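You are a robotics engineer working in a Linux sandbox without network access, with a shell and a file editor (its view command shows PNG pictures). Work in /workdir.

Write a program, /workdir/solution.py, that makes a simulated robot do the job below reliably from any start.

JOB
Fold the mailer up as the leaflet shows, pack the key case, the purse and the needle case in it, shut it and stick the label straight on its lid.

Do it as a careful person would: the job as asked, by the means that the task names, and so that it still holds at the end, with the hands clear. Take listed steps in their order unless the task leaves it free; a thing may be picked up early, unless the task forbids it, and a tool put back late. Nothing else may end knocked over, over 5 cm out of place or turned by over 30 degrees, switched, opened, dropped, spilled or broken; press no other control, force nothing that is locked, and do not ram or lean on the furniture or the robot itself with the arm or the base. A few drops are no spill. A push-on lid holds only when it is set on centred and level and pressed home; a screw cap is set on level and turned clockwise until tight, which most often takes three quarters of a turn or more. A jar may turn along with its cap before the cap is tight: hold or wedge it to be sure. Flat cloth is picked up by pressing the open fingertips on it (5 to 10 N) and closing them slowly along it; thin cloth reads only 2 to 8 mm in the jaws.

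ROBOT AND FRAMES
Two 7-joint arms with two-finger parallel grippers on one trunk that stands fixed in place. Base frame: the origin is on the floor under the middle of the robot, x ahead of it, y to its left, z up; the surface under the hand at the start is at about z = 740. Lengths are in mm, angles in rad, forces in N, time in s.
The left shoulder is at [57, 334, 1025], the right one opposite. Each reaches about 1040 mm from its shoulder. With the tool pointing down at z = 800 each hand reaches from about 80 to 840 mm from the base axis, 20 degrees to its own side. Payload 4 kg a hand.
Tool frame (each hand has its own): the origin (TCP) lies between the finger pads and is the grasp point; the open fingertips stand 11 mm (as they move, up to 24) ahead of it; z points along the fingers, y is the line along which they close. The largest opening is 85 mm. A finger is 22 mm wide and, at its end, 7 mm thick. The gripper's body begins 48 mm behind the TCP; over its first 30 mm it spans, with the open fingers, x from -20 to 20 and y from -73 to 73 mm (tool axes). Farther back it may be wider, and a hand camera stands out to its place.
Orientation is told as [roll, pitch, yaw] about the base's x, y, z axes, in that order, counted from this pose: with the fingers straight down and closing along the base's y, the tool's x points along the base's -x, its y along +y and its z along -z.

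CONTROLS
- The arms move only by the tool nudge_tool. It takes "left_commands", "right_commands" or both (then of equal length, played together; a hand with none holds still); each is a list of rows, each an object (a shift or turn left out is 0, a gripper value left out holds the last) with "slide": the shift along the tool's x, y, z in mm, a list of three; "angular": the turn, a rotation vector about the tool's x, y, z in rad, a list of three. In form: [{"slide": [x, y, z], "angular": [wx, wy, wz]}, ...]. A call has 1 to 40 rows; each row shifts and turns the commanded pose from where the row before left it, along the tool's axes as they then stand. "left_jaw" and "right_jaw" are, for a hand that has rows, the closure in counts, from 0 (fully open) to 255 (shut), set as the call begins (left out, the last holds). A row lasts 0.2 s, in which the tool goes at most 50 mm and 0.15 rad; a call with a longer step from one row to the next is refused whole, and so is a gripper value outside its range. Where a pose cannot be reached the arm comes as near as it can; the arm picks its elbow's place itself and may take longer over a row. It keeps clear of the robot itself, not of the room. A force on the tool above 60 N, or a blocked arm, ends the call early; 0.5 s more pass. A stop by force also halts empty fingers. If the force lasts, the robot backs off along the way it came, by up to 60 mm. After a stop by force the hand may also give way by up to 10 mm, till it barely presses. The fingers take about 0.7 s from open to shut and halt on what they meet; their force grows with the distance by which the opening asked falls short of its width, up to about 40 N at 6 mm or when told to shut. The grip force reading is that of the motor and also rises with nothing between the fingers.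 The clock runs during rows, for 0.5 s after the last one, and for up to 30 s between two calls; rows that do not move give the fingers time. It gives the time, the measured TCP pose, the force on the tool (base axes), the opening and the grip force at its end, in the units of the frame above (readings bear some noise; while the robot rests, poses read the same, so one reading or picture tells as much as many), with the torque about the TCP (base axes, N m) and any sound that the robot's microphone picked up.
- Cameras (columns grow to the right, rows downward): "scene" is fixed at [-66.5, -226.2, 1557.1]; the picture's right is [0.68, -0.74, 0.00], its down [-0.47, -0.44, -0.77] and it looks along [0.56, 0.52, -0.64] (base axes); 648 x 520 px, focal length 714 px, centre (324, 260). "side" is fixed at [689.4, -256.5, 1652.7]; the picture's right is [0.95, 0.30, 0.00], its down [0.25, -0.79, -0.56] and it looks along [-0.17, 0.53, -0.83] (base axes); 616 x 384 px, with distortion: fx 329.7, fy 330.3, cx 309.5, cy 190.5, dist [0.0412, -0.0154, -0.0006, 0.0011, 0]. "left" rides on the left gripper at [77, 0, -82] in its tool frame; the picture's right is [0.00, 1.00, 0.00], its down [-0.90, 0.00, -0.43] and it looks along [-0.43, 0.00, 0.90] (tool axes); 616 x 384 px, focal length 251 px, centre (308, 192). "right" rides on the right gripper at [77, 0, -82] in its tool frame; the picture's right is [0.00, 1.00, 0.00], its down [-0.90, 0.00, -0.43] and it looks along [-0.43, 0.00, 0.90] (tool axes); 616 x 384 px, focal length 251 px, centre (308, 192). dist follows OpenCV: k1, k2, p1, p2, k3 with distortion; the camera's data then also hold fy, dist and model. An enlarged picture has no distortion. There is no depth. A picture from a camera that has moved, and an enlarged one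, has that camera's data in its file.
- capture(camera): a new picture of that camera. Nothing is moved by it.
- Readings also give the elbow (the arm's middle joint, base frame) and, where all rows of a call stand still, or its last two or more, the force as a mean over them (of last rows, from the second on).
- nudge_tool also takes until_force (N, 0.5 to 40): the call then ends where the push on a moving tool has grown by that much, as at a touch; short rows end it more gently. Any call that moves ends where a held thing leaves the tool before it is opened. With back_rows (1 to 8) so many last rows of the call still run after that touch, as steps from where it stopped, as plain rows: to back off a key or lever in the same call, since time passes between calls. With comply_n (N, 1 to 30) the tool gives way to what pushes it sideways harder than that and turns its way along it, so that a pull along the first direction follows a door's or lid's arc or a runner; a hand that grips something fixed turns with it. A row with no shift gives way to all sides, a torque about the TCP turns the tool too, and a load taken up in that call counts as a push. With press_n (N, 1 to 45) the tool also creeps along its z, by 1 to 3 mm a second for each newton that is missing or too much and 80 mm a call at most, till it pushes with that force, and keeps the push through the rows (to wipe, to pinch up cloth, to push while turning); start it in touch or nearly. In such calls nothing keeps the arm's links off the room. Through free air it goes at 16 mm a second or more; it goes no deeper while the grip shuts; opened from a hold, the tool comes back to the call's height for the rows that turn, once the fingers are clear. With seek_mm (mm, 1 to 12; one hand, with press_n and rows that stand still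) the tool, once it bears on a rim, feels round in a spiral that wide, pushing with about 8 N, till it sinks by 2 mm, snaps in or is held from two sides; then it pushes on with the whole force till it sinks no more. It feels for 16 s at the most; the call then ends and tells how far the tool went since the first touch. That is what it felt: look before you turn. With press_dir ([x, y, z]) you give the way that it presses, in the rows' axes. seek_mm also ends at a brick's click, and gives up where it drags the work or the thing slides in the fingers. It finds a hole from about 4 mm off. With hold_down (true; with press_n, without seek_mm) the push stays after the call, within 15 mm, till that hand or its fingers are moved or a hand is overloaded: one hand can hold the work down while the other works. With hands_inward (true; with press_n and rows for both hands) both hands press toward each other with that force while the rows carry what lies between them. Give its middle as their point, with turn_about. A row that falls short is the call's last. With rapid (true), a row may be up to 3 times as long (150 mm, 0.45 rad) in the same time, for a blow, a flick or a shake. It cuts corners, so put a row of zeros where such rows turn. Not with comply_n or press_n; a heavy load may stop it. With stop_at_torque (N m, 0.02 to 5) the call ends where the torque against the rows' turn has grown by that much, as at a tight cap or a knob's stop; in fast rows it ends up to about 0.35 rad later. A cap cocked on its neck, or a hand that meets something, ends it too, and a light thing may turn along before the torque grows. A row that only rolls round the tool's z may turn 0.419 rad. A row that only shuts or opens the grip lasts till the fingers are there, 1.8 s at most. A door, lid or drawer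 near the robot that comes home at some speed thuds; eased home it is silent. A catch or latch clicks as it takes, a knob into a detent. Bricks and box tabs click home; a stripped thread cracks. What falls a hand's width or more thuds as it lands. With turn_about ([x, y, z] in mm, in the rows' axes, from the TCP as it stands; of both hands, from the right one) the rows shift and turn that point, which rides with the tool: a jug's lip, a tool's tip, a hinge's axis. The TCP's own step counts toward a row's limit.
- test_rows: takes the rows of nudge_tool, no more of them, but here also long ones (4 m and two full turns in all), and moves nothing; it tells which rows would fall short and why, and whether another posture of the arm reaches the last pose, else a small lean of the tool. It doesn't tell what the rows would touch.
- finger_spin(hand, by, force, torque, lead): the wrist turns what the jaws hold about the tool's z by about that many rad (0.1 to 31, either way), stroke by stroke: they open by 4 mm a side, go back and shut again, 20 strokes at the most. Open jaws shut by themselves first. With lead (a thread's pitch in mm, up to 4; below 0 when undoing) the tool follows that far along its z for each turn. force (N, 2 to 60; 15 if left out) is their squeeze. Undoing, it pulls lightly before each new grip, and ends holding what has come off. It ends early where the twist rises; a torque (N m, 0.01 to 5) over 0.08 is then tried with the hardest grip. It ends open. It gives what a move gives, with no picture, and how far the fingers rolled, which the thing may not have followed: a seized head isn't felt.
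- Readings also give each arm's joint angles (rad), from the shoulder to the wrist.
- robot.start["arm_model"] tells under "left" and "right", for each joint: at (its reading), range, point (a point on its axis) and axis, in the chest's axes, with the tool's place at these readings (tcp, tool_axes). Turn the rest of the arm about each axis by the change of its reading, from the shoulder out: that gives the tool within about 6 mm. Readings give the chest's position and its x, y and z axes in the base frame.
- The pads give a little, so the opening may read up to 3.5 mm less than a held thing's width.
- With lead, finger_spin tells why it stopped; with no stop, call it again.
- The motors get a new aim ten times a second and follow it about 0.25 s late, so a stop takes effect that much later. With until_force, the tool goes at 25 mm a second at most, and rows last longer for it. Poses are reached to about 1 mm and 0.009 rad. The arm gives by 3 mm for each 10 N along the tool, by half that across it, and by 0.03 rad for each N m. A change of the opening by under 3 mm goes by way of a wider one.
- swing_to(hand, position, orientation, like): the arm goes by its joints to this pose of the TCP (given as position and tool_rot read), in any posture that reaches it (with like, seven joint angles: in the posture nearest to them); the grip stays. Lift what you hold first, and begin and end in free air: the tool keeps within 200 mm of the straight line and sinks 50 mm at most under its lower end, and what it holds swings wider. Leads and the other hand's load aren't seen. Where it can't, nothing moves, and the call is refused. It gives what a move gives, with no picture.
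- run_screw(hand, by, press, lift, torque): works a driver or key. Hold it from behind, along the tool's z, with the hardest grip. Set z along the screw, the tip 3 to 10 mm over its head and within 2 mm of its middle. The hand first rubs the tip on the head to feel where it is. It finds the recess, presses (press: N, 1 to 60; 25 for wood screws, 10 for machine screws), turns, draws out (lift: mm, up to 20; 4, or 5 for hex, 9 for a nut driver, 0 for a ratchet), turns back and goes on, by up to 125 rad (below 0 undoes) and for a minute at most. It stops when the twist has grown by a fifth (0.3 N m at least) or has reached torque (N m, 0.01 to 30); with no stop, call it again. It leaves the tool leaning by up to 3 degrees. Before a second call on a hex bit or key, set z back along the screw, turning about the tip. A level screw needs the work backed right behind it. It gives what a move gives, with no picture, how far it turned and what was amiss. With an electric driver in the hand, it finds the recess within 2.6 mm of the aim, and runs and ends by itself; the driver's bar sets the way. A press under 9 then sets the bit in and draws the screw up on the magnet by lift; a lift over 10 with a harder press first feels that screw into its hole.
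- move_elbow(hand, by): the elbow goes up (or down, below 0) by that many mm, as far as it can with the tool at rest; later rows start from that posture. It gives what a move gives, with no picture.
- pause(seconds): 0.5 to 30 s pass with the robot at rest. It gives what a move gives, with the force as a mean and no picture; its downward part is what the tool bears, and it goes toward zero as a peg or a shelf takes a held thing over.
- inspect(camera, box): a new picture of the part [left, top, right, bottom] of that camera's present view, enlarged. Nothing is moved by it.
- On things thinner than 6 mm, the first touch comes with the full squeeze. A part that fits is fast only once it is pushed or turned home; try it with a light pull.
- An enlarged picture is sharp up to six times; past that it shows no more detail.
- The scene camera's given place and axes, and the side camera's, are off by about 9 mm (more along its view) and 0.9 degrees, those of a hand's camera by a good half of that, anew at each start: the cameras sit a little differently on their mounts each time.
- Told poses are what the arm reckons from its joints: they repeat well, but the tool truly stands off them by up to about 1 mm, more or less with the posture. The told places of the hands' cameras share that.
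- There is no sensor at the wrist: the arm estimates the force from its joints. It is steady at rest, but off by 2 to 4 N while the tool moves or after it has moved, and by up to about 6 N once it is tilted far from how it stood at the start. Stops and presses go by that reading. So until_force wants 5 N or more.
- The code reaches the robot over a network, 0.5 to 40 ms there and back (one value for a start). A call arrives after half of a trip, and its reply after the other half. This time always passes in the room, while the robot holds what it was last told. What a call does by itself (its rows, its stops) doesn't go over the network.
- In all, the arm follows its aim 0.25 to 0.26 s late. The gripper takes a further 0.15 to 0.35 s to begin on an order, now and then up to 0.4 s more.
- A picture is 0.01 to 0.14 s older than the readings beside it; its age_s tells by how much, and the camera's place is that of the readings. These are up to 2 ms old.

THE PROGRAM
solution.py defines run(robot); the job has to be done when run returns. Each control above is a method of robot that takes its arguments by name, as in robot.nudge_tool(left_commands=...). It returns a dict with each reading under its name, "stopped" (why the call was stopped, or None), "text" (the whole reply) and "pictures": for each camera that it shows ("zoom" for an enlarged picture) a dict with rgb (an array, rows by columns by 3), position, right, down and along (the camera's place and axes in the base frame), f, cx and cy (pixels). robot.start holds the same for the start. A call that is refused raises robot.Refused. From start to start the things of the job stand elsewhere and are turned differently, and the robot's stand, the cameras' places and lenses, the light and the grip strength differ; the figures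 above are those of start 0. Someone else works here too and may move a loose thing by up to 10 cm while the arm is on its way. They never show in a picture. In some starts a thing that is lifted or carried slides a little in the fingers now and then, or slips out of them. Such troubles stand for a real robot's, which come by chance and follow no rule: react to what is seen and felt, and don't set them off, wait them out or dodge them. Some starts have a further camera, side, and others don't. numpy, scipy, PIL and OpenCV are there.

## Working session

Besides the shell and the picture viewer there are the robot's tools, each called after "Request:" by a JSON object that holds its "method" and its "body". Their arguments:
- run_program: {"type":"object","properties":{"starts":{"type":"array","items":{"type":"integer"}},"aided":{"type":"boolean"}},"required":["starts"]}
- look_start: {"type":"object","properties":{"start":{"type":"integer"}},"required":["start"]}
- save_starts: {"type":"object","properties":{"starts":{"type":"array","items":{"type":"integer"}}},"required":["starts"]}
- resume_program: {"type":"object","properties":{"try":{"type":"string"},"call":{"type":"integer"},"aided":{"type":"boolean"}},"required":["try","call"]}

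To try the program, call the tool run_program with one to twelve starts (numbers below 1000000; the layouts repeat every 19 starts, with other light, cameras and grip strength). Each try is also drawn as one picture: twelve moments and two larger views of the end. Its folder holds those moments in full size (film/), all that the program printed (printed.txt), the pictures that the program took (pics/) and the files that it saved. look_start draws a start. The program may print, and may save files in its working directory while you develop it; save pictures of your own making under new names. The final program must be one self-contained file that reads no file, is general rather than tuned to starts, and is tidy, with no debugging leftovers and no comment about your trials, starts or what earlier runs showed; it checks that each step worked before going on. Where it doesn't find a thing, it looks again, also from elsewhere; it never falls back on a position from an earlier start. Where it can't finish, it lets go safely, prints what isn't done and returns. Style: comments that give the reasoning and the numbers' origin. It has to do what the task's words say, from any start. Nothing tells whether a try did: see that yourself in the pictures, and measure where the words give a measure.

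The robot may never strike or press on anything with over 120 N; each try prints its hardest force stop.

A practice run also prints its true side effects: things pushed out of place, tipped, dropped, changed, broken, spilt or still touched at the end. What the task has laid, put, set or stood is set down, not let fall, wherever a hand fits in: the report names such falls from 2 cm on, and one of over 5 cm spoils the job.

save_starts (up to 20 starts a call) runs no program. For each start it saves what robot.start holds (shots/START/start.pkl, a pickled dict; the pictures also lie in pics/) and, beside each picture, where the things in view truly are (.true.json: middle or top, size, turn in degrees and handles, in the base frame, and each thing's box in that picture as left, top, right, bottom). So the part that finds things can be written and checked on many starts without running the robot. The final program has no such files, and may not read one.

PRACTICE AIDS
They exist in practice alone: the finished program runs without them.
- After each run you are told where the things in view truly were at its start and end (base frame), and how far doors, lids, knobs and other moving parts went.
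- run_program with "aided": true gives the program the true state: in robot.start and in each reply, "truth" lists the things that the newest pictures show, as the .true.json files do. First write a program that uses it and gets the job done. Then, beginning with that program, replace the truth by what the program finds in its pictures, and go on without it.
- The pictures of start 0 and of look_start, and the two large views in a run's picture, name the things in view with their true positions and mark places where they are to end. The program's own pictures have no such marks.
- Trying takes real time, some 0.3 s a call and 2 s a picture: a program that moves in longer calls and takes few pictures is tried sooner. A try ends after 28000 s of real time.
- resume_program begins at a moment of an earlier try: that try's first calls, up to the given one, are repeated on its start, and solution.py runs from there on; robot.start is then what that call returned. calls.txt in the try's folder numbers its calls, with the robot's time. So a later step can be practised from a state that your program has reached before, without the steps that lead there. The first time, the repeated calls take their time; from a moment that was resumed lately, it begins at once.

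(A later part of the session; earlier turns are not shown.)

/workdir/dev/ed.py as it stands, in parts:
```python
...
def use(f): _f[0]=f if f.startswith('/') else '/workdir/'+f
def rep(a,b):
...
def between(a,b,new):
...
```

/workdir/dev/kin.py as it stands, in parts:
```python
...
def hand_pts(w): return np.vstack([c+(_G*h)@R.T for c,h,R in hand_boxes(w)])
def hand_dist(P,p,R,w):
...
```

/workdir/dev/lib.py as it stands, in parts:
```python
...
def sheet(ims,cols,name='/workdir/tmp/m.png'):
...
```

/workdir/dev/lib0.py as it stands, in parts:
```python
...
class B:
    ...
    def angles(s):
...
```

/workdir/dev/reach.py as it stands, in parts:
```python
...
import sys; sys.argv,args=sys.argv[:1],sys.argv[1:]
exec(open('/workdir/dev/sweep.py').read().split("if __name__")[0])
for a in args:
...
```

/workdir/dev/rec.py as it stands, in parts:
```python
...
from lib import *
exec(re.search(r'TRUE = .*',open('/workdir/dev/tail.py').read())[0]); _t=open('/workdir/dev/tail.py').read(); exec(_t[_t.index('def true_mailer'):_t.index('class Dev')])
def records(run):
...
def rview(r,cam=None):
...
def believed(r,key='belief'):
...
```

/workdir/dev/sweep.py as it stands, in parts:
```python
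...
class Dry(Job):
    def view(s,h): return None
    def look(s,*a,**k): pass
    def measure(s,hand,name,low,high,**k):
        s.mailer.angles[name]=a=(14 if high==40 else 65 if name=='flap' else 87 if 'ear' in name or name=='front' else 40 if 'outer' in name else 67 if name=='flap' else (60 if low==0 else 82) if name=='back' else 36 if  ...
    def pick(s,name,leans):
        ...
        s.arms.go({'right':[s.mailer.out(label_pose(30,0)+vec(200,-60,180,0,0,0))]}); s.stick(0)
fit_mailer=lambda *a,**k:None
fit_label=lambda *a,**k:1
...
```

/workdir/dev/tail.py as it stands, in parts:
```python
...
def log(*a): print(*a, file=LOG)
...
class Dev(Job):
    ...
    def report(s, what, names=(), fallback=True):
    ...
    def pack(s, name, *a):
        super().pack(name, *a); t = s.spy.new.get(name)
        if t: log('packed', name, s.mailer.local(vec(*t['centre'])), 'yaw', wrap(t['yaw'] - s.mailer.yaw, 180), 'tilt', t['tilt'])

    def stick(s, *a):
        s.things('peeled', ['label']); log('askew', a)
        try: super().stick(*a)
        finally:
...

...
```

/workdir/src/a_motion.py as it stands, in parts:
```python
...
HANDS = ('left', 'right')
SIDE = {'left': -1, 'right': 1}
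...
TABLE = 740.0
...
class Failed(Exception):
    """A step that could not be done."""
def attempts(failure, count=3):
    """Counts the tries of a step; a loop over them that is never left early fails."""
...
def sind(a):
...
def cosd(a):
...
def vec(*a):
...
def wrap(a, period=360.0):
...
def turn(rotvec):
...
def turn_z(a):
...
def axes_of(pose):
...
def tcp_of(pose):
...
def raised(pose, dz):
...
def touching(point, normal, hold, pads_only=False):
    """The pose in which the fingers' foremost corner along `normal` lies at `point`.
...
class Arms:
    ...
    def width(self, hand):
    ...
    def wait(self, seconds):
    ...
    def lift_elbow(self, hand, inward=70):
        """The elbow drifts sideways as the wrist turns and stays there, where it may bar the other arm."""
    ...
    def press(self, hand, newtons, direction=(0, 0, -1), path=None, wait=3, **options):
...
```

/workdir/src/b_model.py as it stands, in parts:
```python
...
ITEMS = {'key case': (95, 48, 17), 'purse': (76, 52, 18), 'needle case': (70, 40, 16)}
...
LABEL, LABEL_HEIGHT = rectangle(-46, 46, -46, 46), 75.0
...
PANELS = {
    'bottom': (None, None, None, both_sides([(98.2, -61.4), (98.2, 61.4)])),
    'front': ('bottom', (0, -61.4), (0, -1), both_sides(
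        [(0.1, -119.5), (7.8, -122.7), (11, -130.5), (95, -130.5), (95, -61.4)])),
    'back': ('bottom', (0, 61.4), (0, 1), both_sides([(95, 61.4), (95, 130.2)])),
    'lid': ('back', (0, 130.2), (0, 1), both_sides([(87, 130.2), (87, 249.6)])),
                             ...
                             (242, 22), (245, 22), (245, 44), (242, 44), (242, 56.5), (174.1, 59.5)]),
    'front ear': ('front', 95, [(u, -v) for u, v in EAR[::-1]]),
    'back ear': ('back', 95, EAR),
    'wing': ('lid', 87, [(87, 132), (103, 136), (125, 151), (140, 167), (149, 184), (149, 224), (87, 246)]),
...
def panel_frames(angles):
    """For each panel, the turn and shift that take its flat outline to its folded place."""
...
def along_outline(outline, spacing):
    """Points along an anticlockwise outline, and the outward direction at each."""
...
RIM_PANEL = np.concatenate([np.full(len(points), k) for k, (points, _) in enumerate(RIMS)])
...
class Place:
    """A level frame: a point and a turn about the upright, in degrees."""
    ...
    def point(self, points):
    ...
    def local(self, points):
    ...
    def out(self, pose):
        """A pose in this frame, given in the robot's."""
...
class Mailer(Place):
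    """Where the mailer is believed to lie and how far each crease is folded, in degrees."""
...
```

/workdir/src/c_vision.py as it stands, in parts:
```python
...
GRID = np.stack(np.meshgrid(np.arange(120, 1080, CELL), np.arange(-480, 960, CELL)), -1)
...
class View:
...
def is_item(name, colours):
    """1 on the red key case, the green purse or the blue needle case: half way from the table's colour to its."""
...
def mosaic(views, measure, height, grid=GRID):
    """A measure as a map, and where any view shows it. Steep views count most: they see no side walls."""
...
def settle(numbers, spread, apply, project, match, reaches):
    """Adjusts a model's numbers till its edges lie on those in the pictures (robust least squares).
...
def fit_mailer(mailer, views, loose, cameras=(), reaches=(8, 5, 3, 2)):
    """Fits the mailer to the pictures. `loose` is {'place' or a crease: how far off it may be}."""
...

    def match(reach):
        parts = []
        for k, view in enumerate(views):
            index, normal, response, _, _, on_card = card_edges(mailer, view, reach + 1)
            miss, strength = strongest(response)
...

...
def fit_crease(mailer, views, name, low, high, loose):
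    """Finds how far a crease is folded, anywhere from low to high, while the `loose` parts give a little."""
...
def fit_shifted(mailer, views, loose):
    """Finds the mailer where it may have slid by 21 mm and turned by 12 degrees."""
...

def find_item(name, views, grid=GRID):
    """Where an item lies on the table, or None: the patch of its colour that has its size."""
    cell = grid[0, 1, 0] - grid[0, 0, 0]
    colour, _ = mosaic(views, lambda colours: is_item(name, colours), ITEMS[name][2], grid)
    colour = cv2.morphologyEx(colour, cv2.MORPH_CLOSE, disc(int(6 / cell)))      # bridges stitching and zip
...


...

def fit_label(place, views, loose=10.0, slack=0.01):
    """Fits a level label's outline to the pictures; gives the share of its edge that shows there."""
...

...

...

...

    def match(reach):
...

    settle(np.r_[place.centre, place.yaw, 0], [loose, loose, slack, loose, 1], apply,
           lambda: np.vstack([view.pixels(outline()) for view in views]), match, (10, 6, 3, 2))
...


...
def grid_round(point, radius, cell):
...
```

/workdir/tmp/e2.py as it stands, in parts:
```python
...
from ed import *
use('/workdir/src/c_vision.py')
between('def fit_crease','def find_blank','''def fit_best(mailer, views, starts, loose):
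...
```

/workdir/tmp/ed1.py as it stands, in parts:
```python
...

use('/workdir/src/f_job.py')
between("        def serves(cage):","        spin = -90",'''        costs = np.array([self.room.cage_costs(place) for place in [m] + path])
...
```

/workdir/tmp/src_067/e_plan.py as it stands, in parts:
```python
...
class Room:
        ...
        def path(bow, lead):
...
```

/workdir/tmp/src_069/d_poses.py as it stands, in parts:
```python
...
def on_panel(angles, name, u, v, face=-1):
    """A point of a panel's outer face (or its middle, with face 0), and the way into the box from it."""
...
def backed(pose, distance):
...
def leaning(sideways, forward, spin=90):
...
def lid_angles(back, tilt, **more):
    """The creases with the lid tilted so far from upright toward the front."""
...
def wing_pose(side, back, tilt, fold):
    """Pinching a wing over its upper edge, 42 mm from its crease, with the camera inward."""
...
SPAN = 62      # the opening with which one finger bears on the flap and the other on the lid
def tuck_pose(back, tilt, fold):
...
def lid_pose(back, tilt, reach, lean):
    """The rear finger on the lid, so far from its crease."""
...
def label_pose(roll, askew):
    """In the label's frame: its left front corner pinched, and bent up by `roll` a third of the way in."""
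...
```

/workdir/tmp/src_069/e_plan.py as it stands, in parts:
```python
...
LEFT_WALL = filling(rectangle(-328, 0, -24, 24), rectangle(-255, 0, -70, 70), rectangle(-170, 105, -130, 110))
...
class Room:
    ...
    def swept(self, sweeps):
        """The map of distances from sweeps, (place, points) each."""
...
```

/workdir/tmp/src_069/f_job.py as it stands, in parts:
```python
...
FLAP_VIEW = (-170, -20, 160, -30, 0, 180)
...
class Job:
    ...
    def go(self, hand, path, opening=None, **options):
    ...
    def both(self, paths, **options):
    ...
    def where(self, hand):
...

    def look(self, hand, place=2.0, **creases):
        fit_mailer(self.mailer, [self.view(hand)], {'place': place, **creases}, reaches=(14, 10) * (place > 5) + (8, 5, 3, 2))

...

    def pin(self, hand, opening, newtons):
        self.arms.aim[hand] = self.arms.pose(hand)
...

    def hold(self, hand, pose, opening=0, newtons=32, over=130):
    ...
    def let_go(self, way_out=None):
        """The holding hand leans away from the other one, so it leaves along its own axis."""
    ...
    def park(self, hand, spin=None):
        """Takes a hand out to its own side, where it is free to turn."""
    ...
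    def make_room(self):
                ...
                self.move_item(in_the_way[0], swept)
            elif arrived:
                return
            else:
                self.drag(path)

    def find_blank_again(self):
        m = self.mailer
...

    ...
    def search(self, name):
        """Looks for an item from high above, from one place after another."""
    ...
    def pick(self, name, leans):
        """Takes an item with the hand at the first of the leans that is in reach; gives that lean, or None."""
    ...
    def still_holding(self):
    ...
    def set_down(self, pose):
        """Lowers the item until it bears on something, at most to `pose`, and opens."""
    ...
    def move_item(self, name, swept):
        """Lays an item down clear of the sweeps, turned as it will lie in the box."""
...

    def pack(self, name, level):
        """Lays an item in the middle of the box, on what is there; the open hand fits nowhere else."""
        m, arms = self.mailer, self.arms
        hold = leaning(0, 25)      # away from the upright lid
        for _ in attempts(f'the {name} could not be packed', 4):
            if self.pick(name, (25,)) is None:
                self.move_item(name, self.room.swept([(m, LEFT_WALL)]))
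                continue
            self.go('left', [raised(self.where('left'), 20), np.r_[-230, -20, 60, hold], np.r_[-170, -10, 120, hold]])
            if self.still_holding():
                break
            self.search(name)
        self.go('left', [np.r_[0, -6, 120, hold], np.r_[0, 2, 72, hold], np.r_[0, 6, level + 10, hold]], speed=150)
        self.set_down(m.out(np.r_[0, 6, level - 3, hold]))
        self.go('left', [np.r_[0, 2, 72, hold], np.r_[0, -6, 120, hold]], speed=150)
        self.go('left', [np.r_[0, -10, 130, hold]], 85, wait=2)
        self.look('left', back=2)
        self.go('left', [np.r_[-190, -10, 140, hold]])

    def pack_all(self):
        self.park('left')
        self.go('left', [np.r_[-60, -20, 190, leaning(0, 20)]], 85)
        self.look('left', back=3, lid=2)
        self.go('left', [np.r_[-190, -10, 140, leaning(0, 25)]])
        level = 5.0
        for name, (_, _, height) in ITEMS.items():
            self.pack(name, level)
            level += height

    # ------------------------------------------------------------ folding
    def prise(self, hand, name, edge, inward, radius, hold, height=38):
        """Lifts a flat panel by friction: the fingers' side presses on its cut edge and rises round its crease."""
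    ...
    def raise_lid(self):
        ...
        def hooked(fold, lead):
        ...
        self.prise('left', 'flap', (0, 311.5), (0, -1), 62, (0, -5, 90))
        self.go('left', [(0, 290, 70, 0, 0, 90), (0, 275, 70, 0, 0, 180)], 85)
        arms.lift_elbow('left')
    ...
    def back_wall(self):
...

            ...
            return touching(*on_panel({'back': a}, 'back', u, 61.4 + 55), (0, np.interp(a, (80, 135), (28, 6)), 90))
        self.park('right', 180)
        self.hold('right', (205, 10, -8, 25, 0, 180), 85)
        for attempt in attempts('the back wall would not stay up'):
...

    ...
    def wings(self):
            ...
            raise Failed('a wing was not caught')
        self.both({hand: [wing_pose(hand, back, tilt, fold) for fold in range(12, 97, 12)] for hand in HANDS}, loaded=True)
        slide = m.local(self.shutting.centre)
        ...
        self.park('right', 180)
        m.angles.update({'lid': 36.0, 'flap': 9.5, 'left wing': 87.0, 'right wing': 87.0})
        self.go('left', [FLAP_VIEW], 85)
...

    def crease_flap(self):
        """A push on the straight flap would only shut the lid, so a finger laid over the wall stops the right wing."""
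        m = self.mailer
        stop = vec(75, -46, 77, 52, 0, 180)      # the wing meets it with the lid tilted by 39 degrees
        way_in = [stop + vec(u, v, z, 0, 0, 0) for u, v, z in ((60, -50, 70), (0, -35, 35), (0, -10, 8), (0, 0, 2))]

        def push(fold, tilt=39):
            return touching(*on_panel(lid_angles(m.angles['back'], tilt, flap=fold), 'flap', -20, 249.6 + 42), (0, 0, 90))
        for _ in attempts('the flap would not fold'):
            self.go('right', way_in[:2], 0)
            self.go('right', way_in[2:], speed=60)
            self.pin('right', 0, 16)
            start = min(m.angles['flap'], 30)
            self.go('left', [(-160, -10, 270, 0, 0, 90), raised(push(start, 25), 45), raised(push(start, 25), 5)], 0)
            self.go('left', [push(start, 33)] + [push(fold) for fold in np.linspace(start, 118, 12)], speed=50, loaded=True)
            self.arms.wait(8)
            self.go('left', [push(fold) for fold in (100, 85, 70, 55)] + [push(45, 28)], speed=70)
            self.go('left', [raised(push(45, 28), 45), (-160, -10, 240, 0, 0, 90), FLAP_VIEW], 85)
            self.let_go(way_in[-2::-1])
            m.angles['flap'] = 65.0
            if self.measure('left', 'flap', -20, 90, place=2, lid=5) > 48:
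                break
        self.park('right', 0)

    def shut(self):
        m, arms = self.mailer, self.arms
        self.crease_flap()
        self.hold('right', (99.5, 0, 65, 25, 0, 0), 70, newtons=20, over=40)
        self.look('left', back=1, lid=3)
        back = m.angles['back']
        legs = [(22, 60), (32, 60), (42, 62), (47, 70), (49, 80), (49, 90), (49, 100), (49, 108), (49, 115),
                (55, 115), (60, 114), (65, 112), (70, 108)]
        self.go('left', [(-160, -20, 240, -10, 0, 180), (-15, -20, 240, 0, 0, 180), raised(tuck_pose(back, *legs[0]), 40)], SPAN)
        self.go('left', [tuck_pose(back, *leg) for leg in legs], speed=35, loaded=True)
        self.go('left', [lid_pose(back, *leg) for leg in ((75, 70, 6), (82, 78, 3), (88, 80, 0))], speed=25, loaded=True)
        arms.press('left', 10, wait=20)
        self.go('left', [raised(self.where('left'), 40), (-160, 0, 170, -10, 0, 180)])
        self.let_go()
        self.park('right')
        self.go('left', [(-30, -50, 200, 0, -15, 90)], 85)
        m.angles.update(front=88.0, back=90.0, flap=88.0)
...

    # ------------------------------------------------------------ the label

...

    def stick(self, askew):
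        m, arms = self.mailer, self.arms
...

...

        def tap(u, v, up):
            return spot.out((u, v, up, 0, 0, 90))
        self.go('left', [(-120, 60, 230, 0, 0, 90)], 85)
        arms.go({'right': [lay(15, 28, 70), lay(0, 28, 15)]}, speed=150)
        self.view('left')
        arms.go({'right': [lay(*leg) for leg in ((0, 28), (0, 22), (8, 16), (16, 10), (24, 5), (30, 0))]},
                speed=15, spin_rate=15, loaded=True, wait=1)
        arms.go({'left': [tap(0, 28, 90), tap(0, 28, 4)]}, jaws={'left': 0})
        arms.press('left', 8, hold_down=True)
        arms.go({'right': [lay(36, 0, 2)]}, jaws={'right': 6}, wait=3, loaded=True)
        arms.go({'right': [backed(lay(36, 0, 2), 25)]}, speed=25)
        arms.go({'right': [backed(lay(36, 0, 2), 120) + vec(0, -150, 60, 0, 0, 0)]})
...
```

```bash
cd /workdir; cat > tmp/l1.py <<'E'
exec(open('/workdir/dev/rec.py').read())
ims=[]
for run in ('runs/068_start52','runs/069_start50'):
    R=[r for r in records(run) if r['tag'] in('label_lid','peel')]
    for r in R[-3:]:
        t=r['truth'].get('label'); print(r['n'],r['file'],t and {k:t[k] for k in t if k not in('name','box')}); ims.append(cv2.resize(rview(r).rgb,None,fx=1,fy=1))
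sheet(ims,3)
E
python tmp/l1.py
```

```text
428 runs/068_start52/pics/479_left {'centre': [563.0, -51.0, 871.0], 'size': [92.0, 92.0, 0.0], 'yaw': -93.0, 'tilt': 65, 'foot_top_z': [828.0, 914.0]}
432 runs/068_start52/pics/483_left {'centre': [604.0, 215.0, 843.0], 'size': [92.0, 92.0, 0.0], 'yaw': -94.0, 'tilt': 24, 'foot_top_z': [821.0, 866.0]}
466 runs/068_start52/pics/518_left {'centre': [600.0, 214.0, 810.0], 'size': [92.0, 92.0, 0.0], 'yaw': -91.0, 'tilt': 2, 'foot_top_z': [808.0, 812.0]}
391 runs/069_start50/pics/440_left {'centre': [609.0, -11.0, 870.0], 'size': [92.0, 92.0, 0.0], 'yaw': -78.0, 'tilt': 65, 'foot_top_z': [827.0, 913.0]}
395 runs/069_start50/pics/444_left {'centre': [610.0, 204.0, 844.0], 'size': [92.0, 92.0, 0.0], 'yaw': -97.0, 'tilt': 24, 'foot_top_z': [822.0, 866.0]}
429 runs/069_start50/pics/479_left {'centre': [587.0, 205.0, 833.0], 'size': [92.0, 92.0, 0.0], 'yaw': -97.0, 'tilt': 20, 'foot_top_z': [816.0, 849.0]}
```

View /workdir/tmp/m.png

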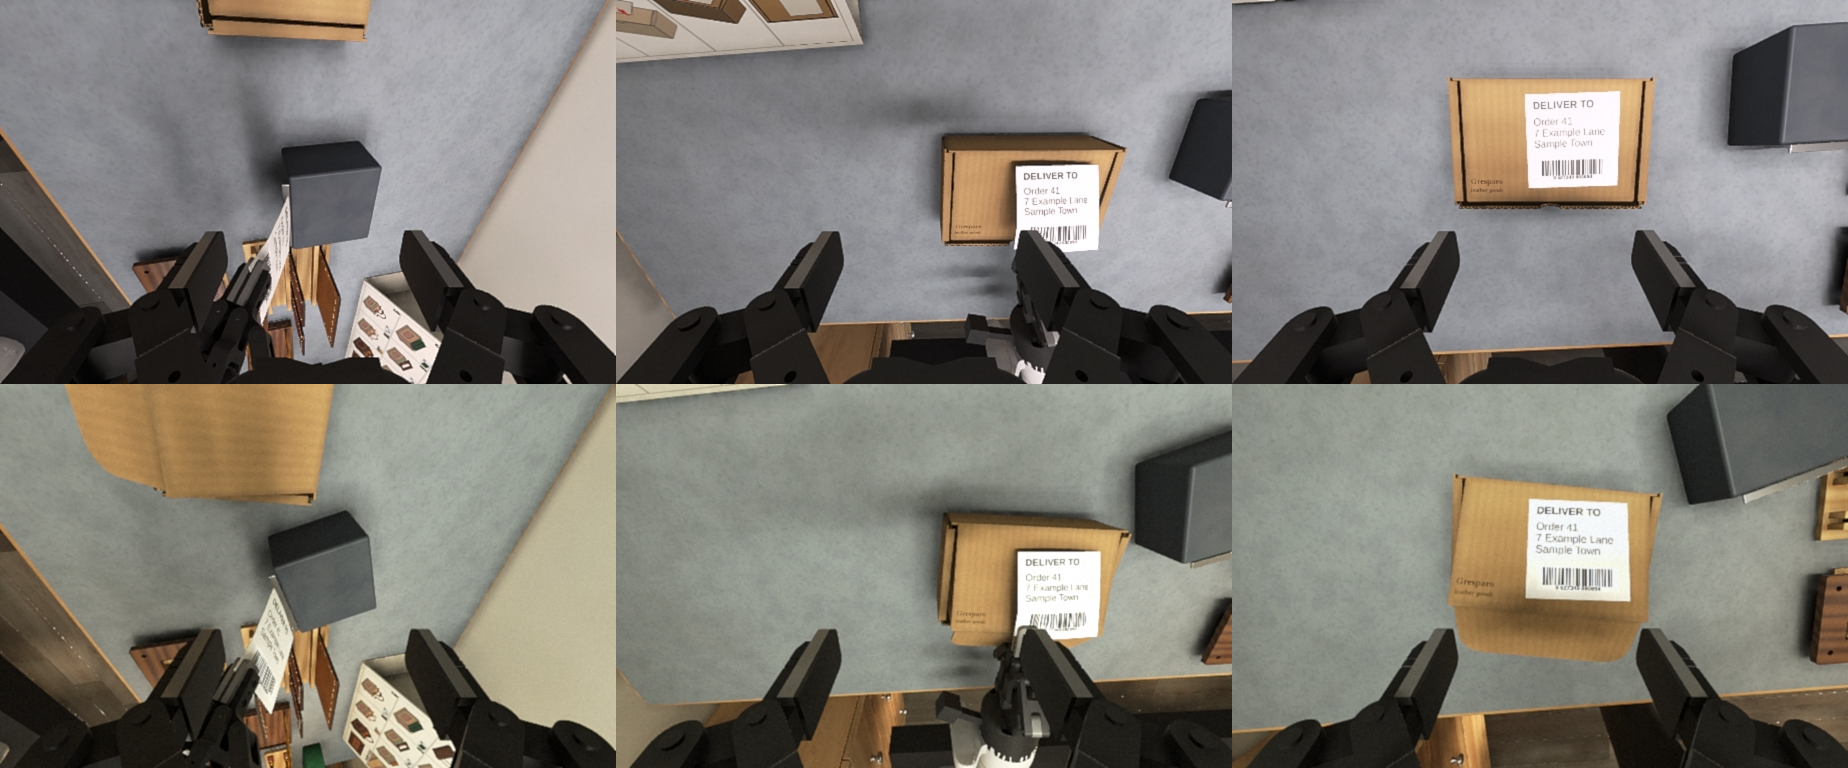

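```bash
cd /workdir; cat > tmp/e3.py <<'E'
import sys; sys.path.insert(0,'/workdir/dev')
from ed import *
use('/workdir/src/c_vision.py')
between('def fit_label','    def match(reach):\n        parts = []\n        for k, view in enumerate(views):\n            colours','''def fit_label(place, views, loose=10.0, slack=0.01, droop=0.0):
    """Fits the label's outline to the pictures; gives the share of its edge that shows there.

    `loose` is how far off its place may be, `slack` its height; a held one hangs by about `droop` degrees.
    """
    rim, outward = along_outline(LABEL, 3)
    shape = np.zeros(2)      # its slope, and how much larger white paper looks than it is

    def apply(numbers):
        place.centre, place.yaw, shape[:] = numbers[:3].copy(), numbers[3], numbers[4:]

    def outline():
        return place.point((rim + shape[1] * outward) @ turn([np.radians(shape[0]), 0, 0]))

''')
rep("settle(np.r_[place.centre, place.yaw, 0], [loose, loose, slack, loose, 1], apply,","settle(np.r_[place.centre, place.yaw, droop, 0], [loose, loose, slack, loose, 0.01 + droop / 6, 1], apply,")
use('/workdir/src/f_job.py')
between("    def look(self","    def pin(",'''    def views(self, hand):
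        return [self.view(one) for one in (HANDS if hand == 'both' else [hand])]

    def look(self, hand, place=2.0, **creases):
        fit_shifted(self.mailer, self.views(hand), {'place': place, **creases})

    def measure(self, hand, name, low, high, place=0.5, **creases):
        return fit_crease(self.mailer, self.views(hand), name, low, high, {'place': place, **creases})

''')
rep('''            elif arrived:
                return
''','''            elif arrived:
                return self.calibrate()
''')
rep('''    def find_blank_again(self):''','''    def calibrate(self):
        """Close views from two sides tell a camera's shift from its tilt, which views from high above can't."""
        views = []
        for spin in (0, 180):
            self.both({hand: [(SIDE[hand] * 125, 0, 95, 0, 0, spin)] for hand in HANDS}, jaws=dict(left=85, right=85))
            views += self.views('both')
        fit_mailer(self.mailer, views, {'place': 5}, list(self.cameras.values()))

    def find_blank_again(self):''')
rep('''        self.park('right', 180)
        m.angles.update({'lid': 36.0''','''        self.park('right', 90)
        m.angles.update({'lid': 34.0''')
between("    def crease_flap","    # ------------------------------------------------------------ the label",'''    def crease_flap(self):
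        """A push on the straight flap would only shut the lid, so a finger on the right wall stops the wing.

        That finger comes from the front, under the flap's sweep, and pins the box with its tip's lower edge.
        """
        m = self.mailer
        stop = vec(89, -39, 82, 0, -68, 90)      # the wing meets it with the lid tilted by 38 degrees
        before = raised(backed(stop, 60), 15)

        def push(fold, tilt=38):      # near the stop, so that the box isn't turned
            return touching(*on_panel(lid_angles(m.angles['back'], tilt, flap=fold), 'flap', 30, 249.6 + 42), (-15, 0, 90))
        self.go('right', [(170, -120, 150, 5, -40, 90), before], 0)
        self.look('both', place=4, lid=3, flap=4)
        self.go('right', [raised(stop, 5)], speed=60)
        self.pin('right', 0, 30)
        for _ in attempts('the flap would not fold'):
            start = min(m.angles['flap'], 30)
            self.go('left', [(-160, -10, 270, -15, 0, 90), raised(push(start, 25), 45), raised(push(start, 25), 5)], 0)
            self.go('left', [push(start, 33)] + [push(fold) for fold in np.linspace(start, 120, 12)], speed=50, loaded=True)
            self.arms.wait(8)
            self.go('left', [push(fold) for fold in (100, 85, 70, 55)] + [push(45, 28)], speed=70)
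            self.go('left', [raised(push(45, 28), 45), (-160, -10, 240, -15, 0, 90), FLAP_VIEW], 85)
            m.angles['flap'] = 65.0
            if self.measure('both', 'flap', -20, 90, place=3, lid=5) > 48:
                break
            self.look('both', place=4, lid=3, flap=4)
        self.let_go([raised(stop, 8), before, (170, -120, 150, 5, -40, 90)])

    def shut(self):
        m, arms = self.mailer, self.arms
        self.crease_flap()
        self.park('right', 0)
        self.go('right', [(135, 0, 125, 25, 0, 0)], 70)
        self.look('both', place=4, lid=3, flap=4)
        # Both fingertips bear on the wall's outer edge, 5 mm clear of the wing.
        self.hold('right', (103.5, 0, 65, 25, 0, 0), 70, newtons=20, over=40)
        self.look('left', back=1, lid=3)
        back = m.angles['back']
        legs = [(22, 60), (32, 60), (42, 62), (47, 70), (49, 80), (49, 90), (49, 100), (49, 108), (49, 115),
                (55, 115), (60, 114), (65, 112), (70, 108)]
        self.go('left', [(-160, -20, 240, -10, 0, 180), (-15, -20, 240, 0, 0, 180), raised(tuck_pose(back, *legs[0]), 40)], SPAN)
        self.go('left', [tuck_pose(back, *leg) for leg in legs], speed=35, loaded=True)
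        self.go('left', [lid_pose(back, *leg) for leg in ((75, 70, 6), (82, 78, 3), (88, 80, 0))], speed=25, loaded=True)
        arms.press('left', 10, wait=20)
        self.go('left', [raised(self.where('left'), 70), (-100, -20, 170, -10, 0, 180), FLAP_VIEW], 85)
        m.angles.update(lid=90.0, front=86.0, back=90.0, flap=88.0)
        if self.measure('left', 'lid', 30, 100, place=3) < 84:
            raise Failed('the lid did not stay shut')
        self.let_go()
        self.park('right')

''')
between("    def stick(self","        def tap(",'''    def held_label(self, expected):
        """Where the label hangs in the hand; it may have turned about the pinch."""
        view, pinch, fits = self.view('left'), vec(-32, -36, 0), []
        for angle in (0, -10, 10, -20, 20):
            place = Place(*expected.point(pinch - turn_z(angle) @ pinch)[:2], expected.yaw + angle, expected.centre[2])
            fits.append((fit_label(place, [view], slack=3, droop=24), place))
        share, place = max(fits, key=lambda fit: fit[0])
        if share < 0.5:
            raise Failed('the label is not in the hand')
        return place

    def stick(self, askew):
        m, arms = self.mailer, self.arms
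        self.go('left', [(-120, 60, 230, 0, 0, 90)], 85)
        self.look('left')
        # The leaflet has the label a little right of the middle, clear of the print on the lid.
        spot = aim = Place(*m.point((20, 0, 0))[:2], m.yaw, TABLE + 72)

        def lay(roll, slope, up=0):
            return aim.out(label_pose(roll, askew) + vec(0, 61 * (1 - cosd(slope)), 61 * sind(slope) + up, 0, 0, 0))

''')
rep('''        self.go('left', [(-120, 60, 230, 0, 0, 90)], 85)
        arms.go({'right': [lay(15, 28, 70), lay(0, 28, 15)]}, speed=150)
        self.view('left')
''','''        arms.go({'right': [lay(15, 28, 70), lay(0, 28, 15)]}, speed=150)
        self.go('left', [(15, 50, 185, 0, 0, 90)])
        x, y, z = spot.point((0, 5, 32))      # the middle of a label that droops from the hand as it should
        expected = Place(x, y, spot.yaw, z)
        held = self.held_label(expected)
        aim = Place(*expected.point(held.local(spot.centre))[:2], 2 * spot.yaw - held.yaw, spot.centre[2])
        arms.go({'right': [lay(0, 28, 15)]}, speed=50)
''')
use('/workdir/dev/tail.py')
rep('''    def stick(s, *a):''','''    def held_label(s, e):
        p = super().held_label(e); t = s.spy.new.get('label')
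        if t: log('held label: seen', e.local(p.centre), '%.1f' % wrap(p.yaw - e.yaw), 'true', e.local(vec(*t['centre'])), '%.1f' % wrap(t['yaw'] - e.yaw), 'tilt', t['tilt'])
        return p

    def calibrate(s):
        was = [c.mount.copy() for c in s.cameras.values()]; super().calibrate(); s.report(('calibrate',))
        log('mount change', *[np.round(c.mount - w, 2).tolist() for c, w in zip(s.cameras.values(), was)])

    def stick(s, *a):''')
use('/workdir/dev/sweep.py')
rep("    def look(s,*a,**k): pass\n","    def look(s,*a,**k): pass\n    def held_label(s,e): return e\n")
E
python tmp/e3.py; python dev/sweep.py 455,275,-92; python dev/sweep.py 3 5 14 17 0 9
```

```text
{'front_wall': 21, 'raise_lid': 17, 'back_wall': 79, 'ears': 211, 'ear_left_back': 74, 'ear_left_front': 94, 'ear_right_back': 79, 'ear_right_front': 91, 'true_wall_front': 117, 'true_wall_back': 122, 'side_wall_right': 40, 'lock_right': 49, 'side_walls': 57, 'slide': 237, 'side_wall_left': 40, 'lock_left': 49, 'pack_all': 146, 'wings': 34, 'shut': 34, 'label_lid': 23}
455,275,-92 t596 
3 feeder {'true_wall_back': 6} over {'side_wall_leftl': 120}
3 t626 
5 feeder {'true_wall_back': 11} over {}
5 t618 
14 feeder {'ear_right_back': 9} over {}
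14 t617 
17 feeder {'true_wall_back': 3} over {}
17 t625 
0 feeder {} over {'side_wall_rightr': 137, 'peelr': 111}
0 t613 
9 feeder {} over {}
9 t624 
```

```bash
cd /workdir; cat > tmp/l2.py <<'E'
exec(open('/workdir/dev/rec.py').read())
import kin
for run,n in (('runs/068_start52',432),('runs/069_start50',395)):
    r=[r for r in records(run) if r['n']==n][0]; m=believed(r); v=rview(r); t=r['truth']['label']
    spot=Place(*m.point((20,0,0))[:2],m.yaw,812); x,y,z=spot.point((0,5,32)); e=Place(x,y,spot.yaw,z); pinch=vec(-32,-36,0)
    for a in (0,-10,10,-20,20):
        p=Place(*e.point(pinch-turn_z(a)@pinch)[:2],e.yaw+a,z); s=fit_label(p,[v],slack=3,droop=24); print(a,'%.2f'%s,p.centre,'%.1f'%p.yaw,t['centre'],t['yaw'],e.centre,'%.1f'%e.yaw)
m=Mailer(0,0,0); m.centre[2]=0
m.angles.update({'front':85,'back':85,**{f'{s} {k}':a for s in HANDS for k,a in (('outer',90),('top',92),('inner',87),('front ear',90),('back ear',90),('wing',88))}})
names=list(PANELS); stop=vec(89,-39,82,0,-68,90)
def dist(pose,w,which):
    P=m.rim()[np.isin(RIM_PANEL,[names.index(k) for k in which])]; return kin.hand_dist(P,tcp_of(pose),axes_of(pose),w)
for tilt in (30,36,38,40):
    m.angles.update(lid_angles(85,tilt)); print(tilt,'wing %.1f'%dist(stop,0,['right wing']),'front %.1f'%dist(stop,0,['front']),end=' flap ')
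    for f in (10,40,60,80,100,120): m.angles['flap']=f; print('%.0f'%dist(stop,0,['flap']),end=' ')
    print()
for f in np.linspace(10,120,12):
    m.angles.update(lid_angles(85,38,flap=f)); p=touching(*on_panel(lid_angles(85,38,flap=f),'flap',30,249.6+42),(-15,0,90))
    ax,sh=panel_frames(m.angles)['flap']; P=np.array([(u,v,0) for u in range(-60,61,4) for v in range(250,311,2)])@ax.T+sh
    print('%.0f'%f,p[:3],'%.1f'%kin.hand_dist(P,tcp_of(p),axes_of(p),0),'lid %.1f'%dist(p,0,['lid']), 'other %.0f'%kin.hand_dist(tcp_of(stop)+kin.hand_pts(0)@axes_of(stop).T,tcp_of(p),axes_of(p),0))
E
python tmp/l2.py
```

```text
0 0.68 [607.3 212.7 840.5] -91.9 [604.0, 215.0, 843.0] -94.0 [604.7 214.  844. ] -92.8
-10 0.68 [607.1 212.5 840.1] -91.9 [604.0, 215.0, 843.0] -94.0 [604.7 214.  844. ] -92.8
10 0.67 [607.6 213.  840.9] -91.9 [604.0, 215.0, 843.0] -94.0 [604.7 214.  844. ] -92.8
-20 0.15 [595.1 204.4 843.5] -109.4 [604.0, 215.0, 843.0] -94.0 [604.7 214.  844. ] -92.8
20 0.10 [613.1 227.6 843.4] -72.8 [604.0, 215.0, 843.0] -94.0 [604.7 214.  844. ] -92.8
0 0.72 [611.5 202.4 841.1] -94.5 [610.0, 204.0, 844.0] -97.0 [610.7 203.5 844. ] -94.6
-10 0.72 [611.2 202.1 840.7] -94.6 [610.0, 204.0, 844.0] -97.0 [610.7 203.5 844. ] -94.6
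10 0.72 [611.8 202.6 841.5] -94.5 [610.0, 204.0, 844.0] -97.0 [610.7 203.5 844. ] -94.6
-20 0.18 [600.7 198.3 843. ] -112.6 [610.0, 204.0, 844.0] -97.0 [610.7 203.5 844. ] -94.6
20 0.72 [612.1 202.8 841.9] -94.5 [610.0, 204.0, 844.0] -97.0 [610.7 203.5 844. ] -94.6
30 wing 15.7 front 10.5 flap 77 57 61 46 41 35 
36 wing 7.9 front 10.5 flap 60 50 45 32 29 26 
38 wing 5.1 front 10.5 flap 55 49 40 28 26 23 
40 wing 3.1 front 10.5 flap 51 49 34 23 22 19 
10 [ 30.  -25.3 195. ] 1.6 lid 30.3 other 79
20 [ 30.  -29.9 189.3] 1.5 lid 26.8 other 76
30 [ 30.  -33.5 182.9] 1.5 lid 23.7 other 71
40 [ 30.  -35.9 176. ] 1.5 lid 21.4 other 67
50 [ 30.  -40.9 168.9] 1.5 lid 24.0 other 60
60 [ 30.  -58.9 161.4] 1.5 lid 41.8 other 44
70 [ 30.  -57.5 154.2] 1.5 lid 40.4 other 44
80 [ 30.  -54.9 147.4] 1.5 lid 37.8 other 42
90 [ 30.  -51.1 141.1] 1.5 lid 33.1 other 39
100 [ 30.  -46.4 135.5] 1.5 lid 26.9 other 38
110 [ 30.  -40.7 130.9] 1.5 lid 20.6 other 39
120 [ 30.  -34.3 127.2] 1.5 lid 13.7 other 42
```

```bash
cd /workdir; cat > tmp/e4.py <<'E'
import sys; sys.path.insert(0,'/workdir/dev')
from ed import *
use('/workdir/src/c_vision.py')
rep('''def find_item(name, views, grid=GRID):
    """Where an item lies on the table, or None: the patch of its colour that has its size."""''','''def find_item(name, views, grid=GRID, level=0.0):
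    """Where an item lies, so high over the table, or None: the patch of its colour that has its size."""''')
rep("is_item(name, colours), ITEMS[name][2], grid)","is_item(name, colours), level + ITEMS[name][2], grid)")
use('/workdir/src/f_job.py')
rep("stop = vec(89, -39, 82, 0, -68, 90)","stop = vec(89, -33, 82, 0, -68, 90)")
rep('''        def push(fold, tilt=38):      # near the stop, so that the box isn't turned
            return touching(*on_panel(lid_angles(m.angles['back'], tilt, flap=fold), 'flap', 30, 249.6 + 42), (-15, 0, 90))
''','''        def push(fold, tilt=38):
            """Near the stop, so that the box isn't turned. As the flap passes level, the tip's other edge takes over."""
            reach = np.interp(tilt + fold, (60, 85, 95, 125), (46, 51, 33, 43))
            return touching(*on_panel(lid_angles(m.angles['back'], tilt, flap=fold), 'flap', 30, 249.6 + reach), (-15, 0, 90))
''')
between("    def pack(self","    def pack_all",'''    def pack(self, name, level):
        """Lays an item in the middle of the box, on what is there; the open hand fits nowhere else."""
        m, hold = self.mailer, leaning(0, 25)      # away from the upright lid
        over, inside = np.r_[0, -6, 120, hold], grid_round(m.centre, 90, 1.5)
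        for _ in attempts(f'the {name} could not be packed', 5):
            if self.pick(name, (25,)) is None:
                self.move_item(name, self.room.swept([(m, LEFT_WALL)]))
                continue
            self.go('left', [raised(self.where('left'), 20), np.r_[-230, -20, 60, hold], np.r_[-170, -10, 120, hold]])
            if self.still_holding():
                self.go('left', [over], speed=150)
                # It is the item, not the hand, that has to come down in the middle, should it have slid.
                held = find_item(name, self.views('left'), inside, over[2] - 2)
                slid = np.clip(m.local(held.centre)[1] - over[1], -15, 15) if held else 0
                if self.still_holding():
                    way_in = [np.r_[0, 2 - slid, 72, hold], np.r_[0, 6 - slid, level + 22, hold]]
                    self.go('left', way_in, speed=120)
                    self.set_down(m.out(np.r_[0, 6 - slid, 2, hold]))
                    self.go('left', [way_in[0], over], speed=150)
                self.go('left', [np.r_[0, -10, 130, hold]], 85, wait=2)
                views = self.views('left')
                fit_shifted(m, views, {'place': 2, 'back': 2})
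                self.go('left', [np.r_[-190, -10, 140, hold]])
                colour, _ = mosaic(views, lambda colours: is_item(name, colours), level + ITEMS[name][2], inside)
                if colour.sum() * 1.5 ** 2 > 0.3 * np.prod(ITEMS[name][:2]):
                    return
            self.search(name)

''')
between("        self.go('left', [(0, 290, 70, 0, 0, 90), (0, 275, 70, 0, 0, 180)], 85)","        self.let_go()\n        self.park('right', 270)",'''        for _ in attempts('the flap was not caught'):
            self.go('left', [(0, 290, 70, 0, 0, 90), (0, 275, 70, 0, 0, 180)], 85)
            arms.lift_elbow('left')
            fold = np.clip(m.angles['flap'], 12, 60)
            self.go('left', [raised(hooked(fold, -8), 30), hooked(fold, -8), hooked(fold, 4)], speed=50, loaded=True)
            self.go('left', [hooked(f, 4) for f in np.arange(fold, 66, 5)], speed=25, loaded=True)
            self.go('left', [(0, 250, 38, 0, 0, 180)], 0, speed=45, wait=4, loaded=True)
            if arms.width('left') > 1.2:      # the board reads 2.7 mm
                break
            self.go('left', [(0, 275, 90, 0, 0, 180), (0, 290, 90, 0, -5, 90)])
            if self.measure('left', 'flap', 0, 70, place=2) < 10:
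                self.go('left', [(0, 325, 30, 0, -5, 90)], 0)
                self.prise('left', 'flap', (0, 311.5), (0, -1), 62, (0, -5, 90))
''')
between("        back = m.angles['back']\n        tilt = back + m.angles['lid'] - 90","        self.both({hand: [wing_pose(hand, back, tilt, fold) for fold",'''        for _ in attempts('a wing was not caught'):
            back = m.angles['back']
            tilt = back + m.angles['lid'] - 90
            grip = {hand: wing_pose(hand, back, tilt, m.angles[f'{hand} wing']) for hand in HANDS}
            beside = {hand: pose + vec(SIDE[hand] * 60, 0, 10, 0, 0, 0) for hand, pose in grip.items()}
            for hand in HANDS:
                self.park(hand, grip[hand][5])
            self.both({hand: [beside[hand], grip[hand]] for hand in HANDS}, jaws=dict(left=60, right=60))
            self.both({hand: [grip[hand]] for hand in HANDS}, jaws=dict(left=0, right=0), wait=4)
            if min(map(arms.width, HANDS)) > 1.2:
                break
            self.both({hand: [grip[hand]] for hand in HANDS}, jaws=dict(left=85, right=85), wait=3)
            self.both({hand: [beside[hand]] for hand in HANDS})
            self.park('right')
            self.park('left', FLAP_VIEW[5])
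            self.go('left', [FLAP_VIEW], 85)
            self.look('left', place=4, back=3, lid=6, **{'left wing': 15, 'right wing': 15})
''')
use('/workdir/dev/sweep.py')
rep("fit_mailer=lambda *a,**k:None","fit_mailer=fit_shifted=find_item=lambda *a,**k:None\nmosaic=lambda *a:(np.ones(9999),1)")
use('/workdir/dev/tail.py')
rep('''        super().pack(name, *a); t = s.spy.new.get(name)
''','''        def spy_find(n, v, g=GRID, level=0.0, f=find_item):
            p = f(n, v, g, level); t = s.spy.new.get(n)
            if level: log('  held', n, p and (s.mailer.local(p.centre)[:2], wrap(p.yaw - s.mailer.yaw, 180)), 'true', t and s.mailer.local(vec(*t['centre'])))
            return p
        real = find_item; globals()['find_item'] = spy_find
        try: super().pack(name, *a)
        finally: globals()['find_item'] = real
        s.report(('look', ('left',), {'back': 2}), ['back']); t = s.spy.new.get(name)
''')
E
python tmp/e4.py; python dev/sweep.py 455,275,-92 ; cat > tmp/p2.py <<'E'
exec(open('/workdir/dev/rec.py').read())
for f in sorted(glob.glob('runs/069*/records.pkl')):
    R=[r for r in records(f[:-12]) if r['tag']=='pack_all' and 'what' in r][1:]; level=5; o=[]
    for r,name in zip(R,ITEMS):
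        m=believed(r,'after'); v=rview(r); c={n:mosaic([v],lambda c:is_item(n,c),level+ITEMS[name][2],grid_round(m.centre,90,1.5))[0].sum()*2.25/np.prod(ITEMS[n][:2]) for n in ITEMS}
        o.append(' '.join('%.2f'%x for x in c.values())); level+=ITEMS[name][2]
    print(f[5:16],o)
E
python tmp/p2.py
```

```text
{'front_wall': 21, 'raise_lid': 17, 'back_wall': 79, 'ears': 211, 'ear_left_back': 74, 'ear_left_front': 94, 'ear_right_back': 79, 'ear_right_front': 91, 'true_wall_front': 117, 'true_wall_back': 122, 'side_wall_right': 40, 'lock_right': 49, 'side_walls': 57, 'slide': 237, 'side_wall_left': 40, 'lock_left': 49, 'pack_all': 146, 'wings': 34, 'shut': 29, 'label_lid': 23}
455,275,-92 t602 
069_start39 ['0.77 0.01 0.00', '0.03 0.67 0.00', '0.03 0.02 0.65']
069_start42 ['0.79 0.01 0.00', '0.04 0.68 0.00', '0.04 0.02 0.63']
069_start44 ['0.75 0.03 0.00', '0.07 0.74 0.00']
069_start47 ['0.80 0.02 0.00', '0.04 0.69 0.00', '0.04 0.04 0.62']
069_start50 ['0.75 0.00 0.00', '0.02 0.62 0.00', '0.02 0.01 0.61']
069_start53 ['0.84 0.02 0.00', '0.05 0.70 0.00', '0.05 0.04 0.68']
069_start56 []
069_start60 ['0.73 0.02 0.00', '0.04 0.68 0.00', '0.04 0.02 0.58']
```

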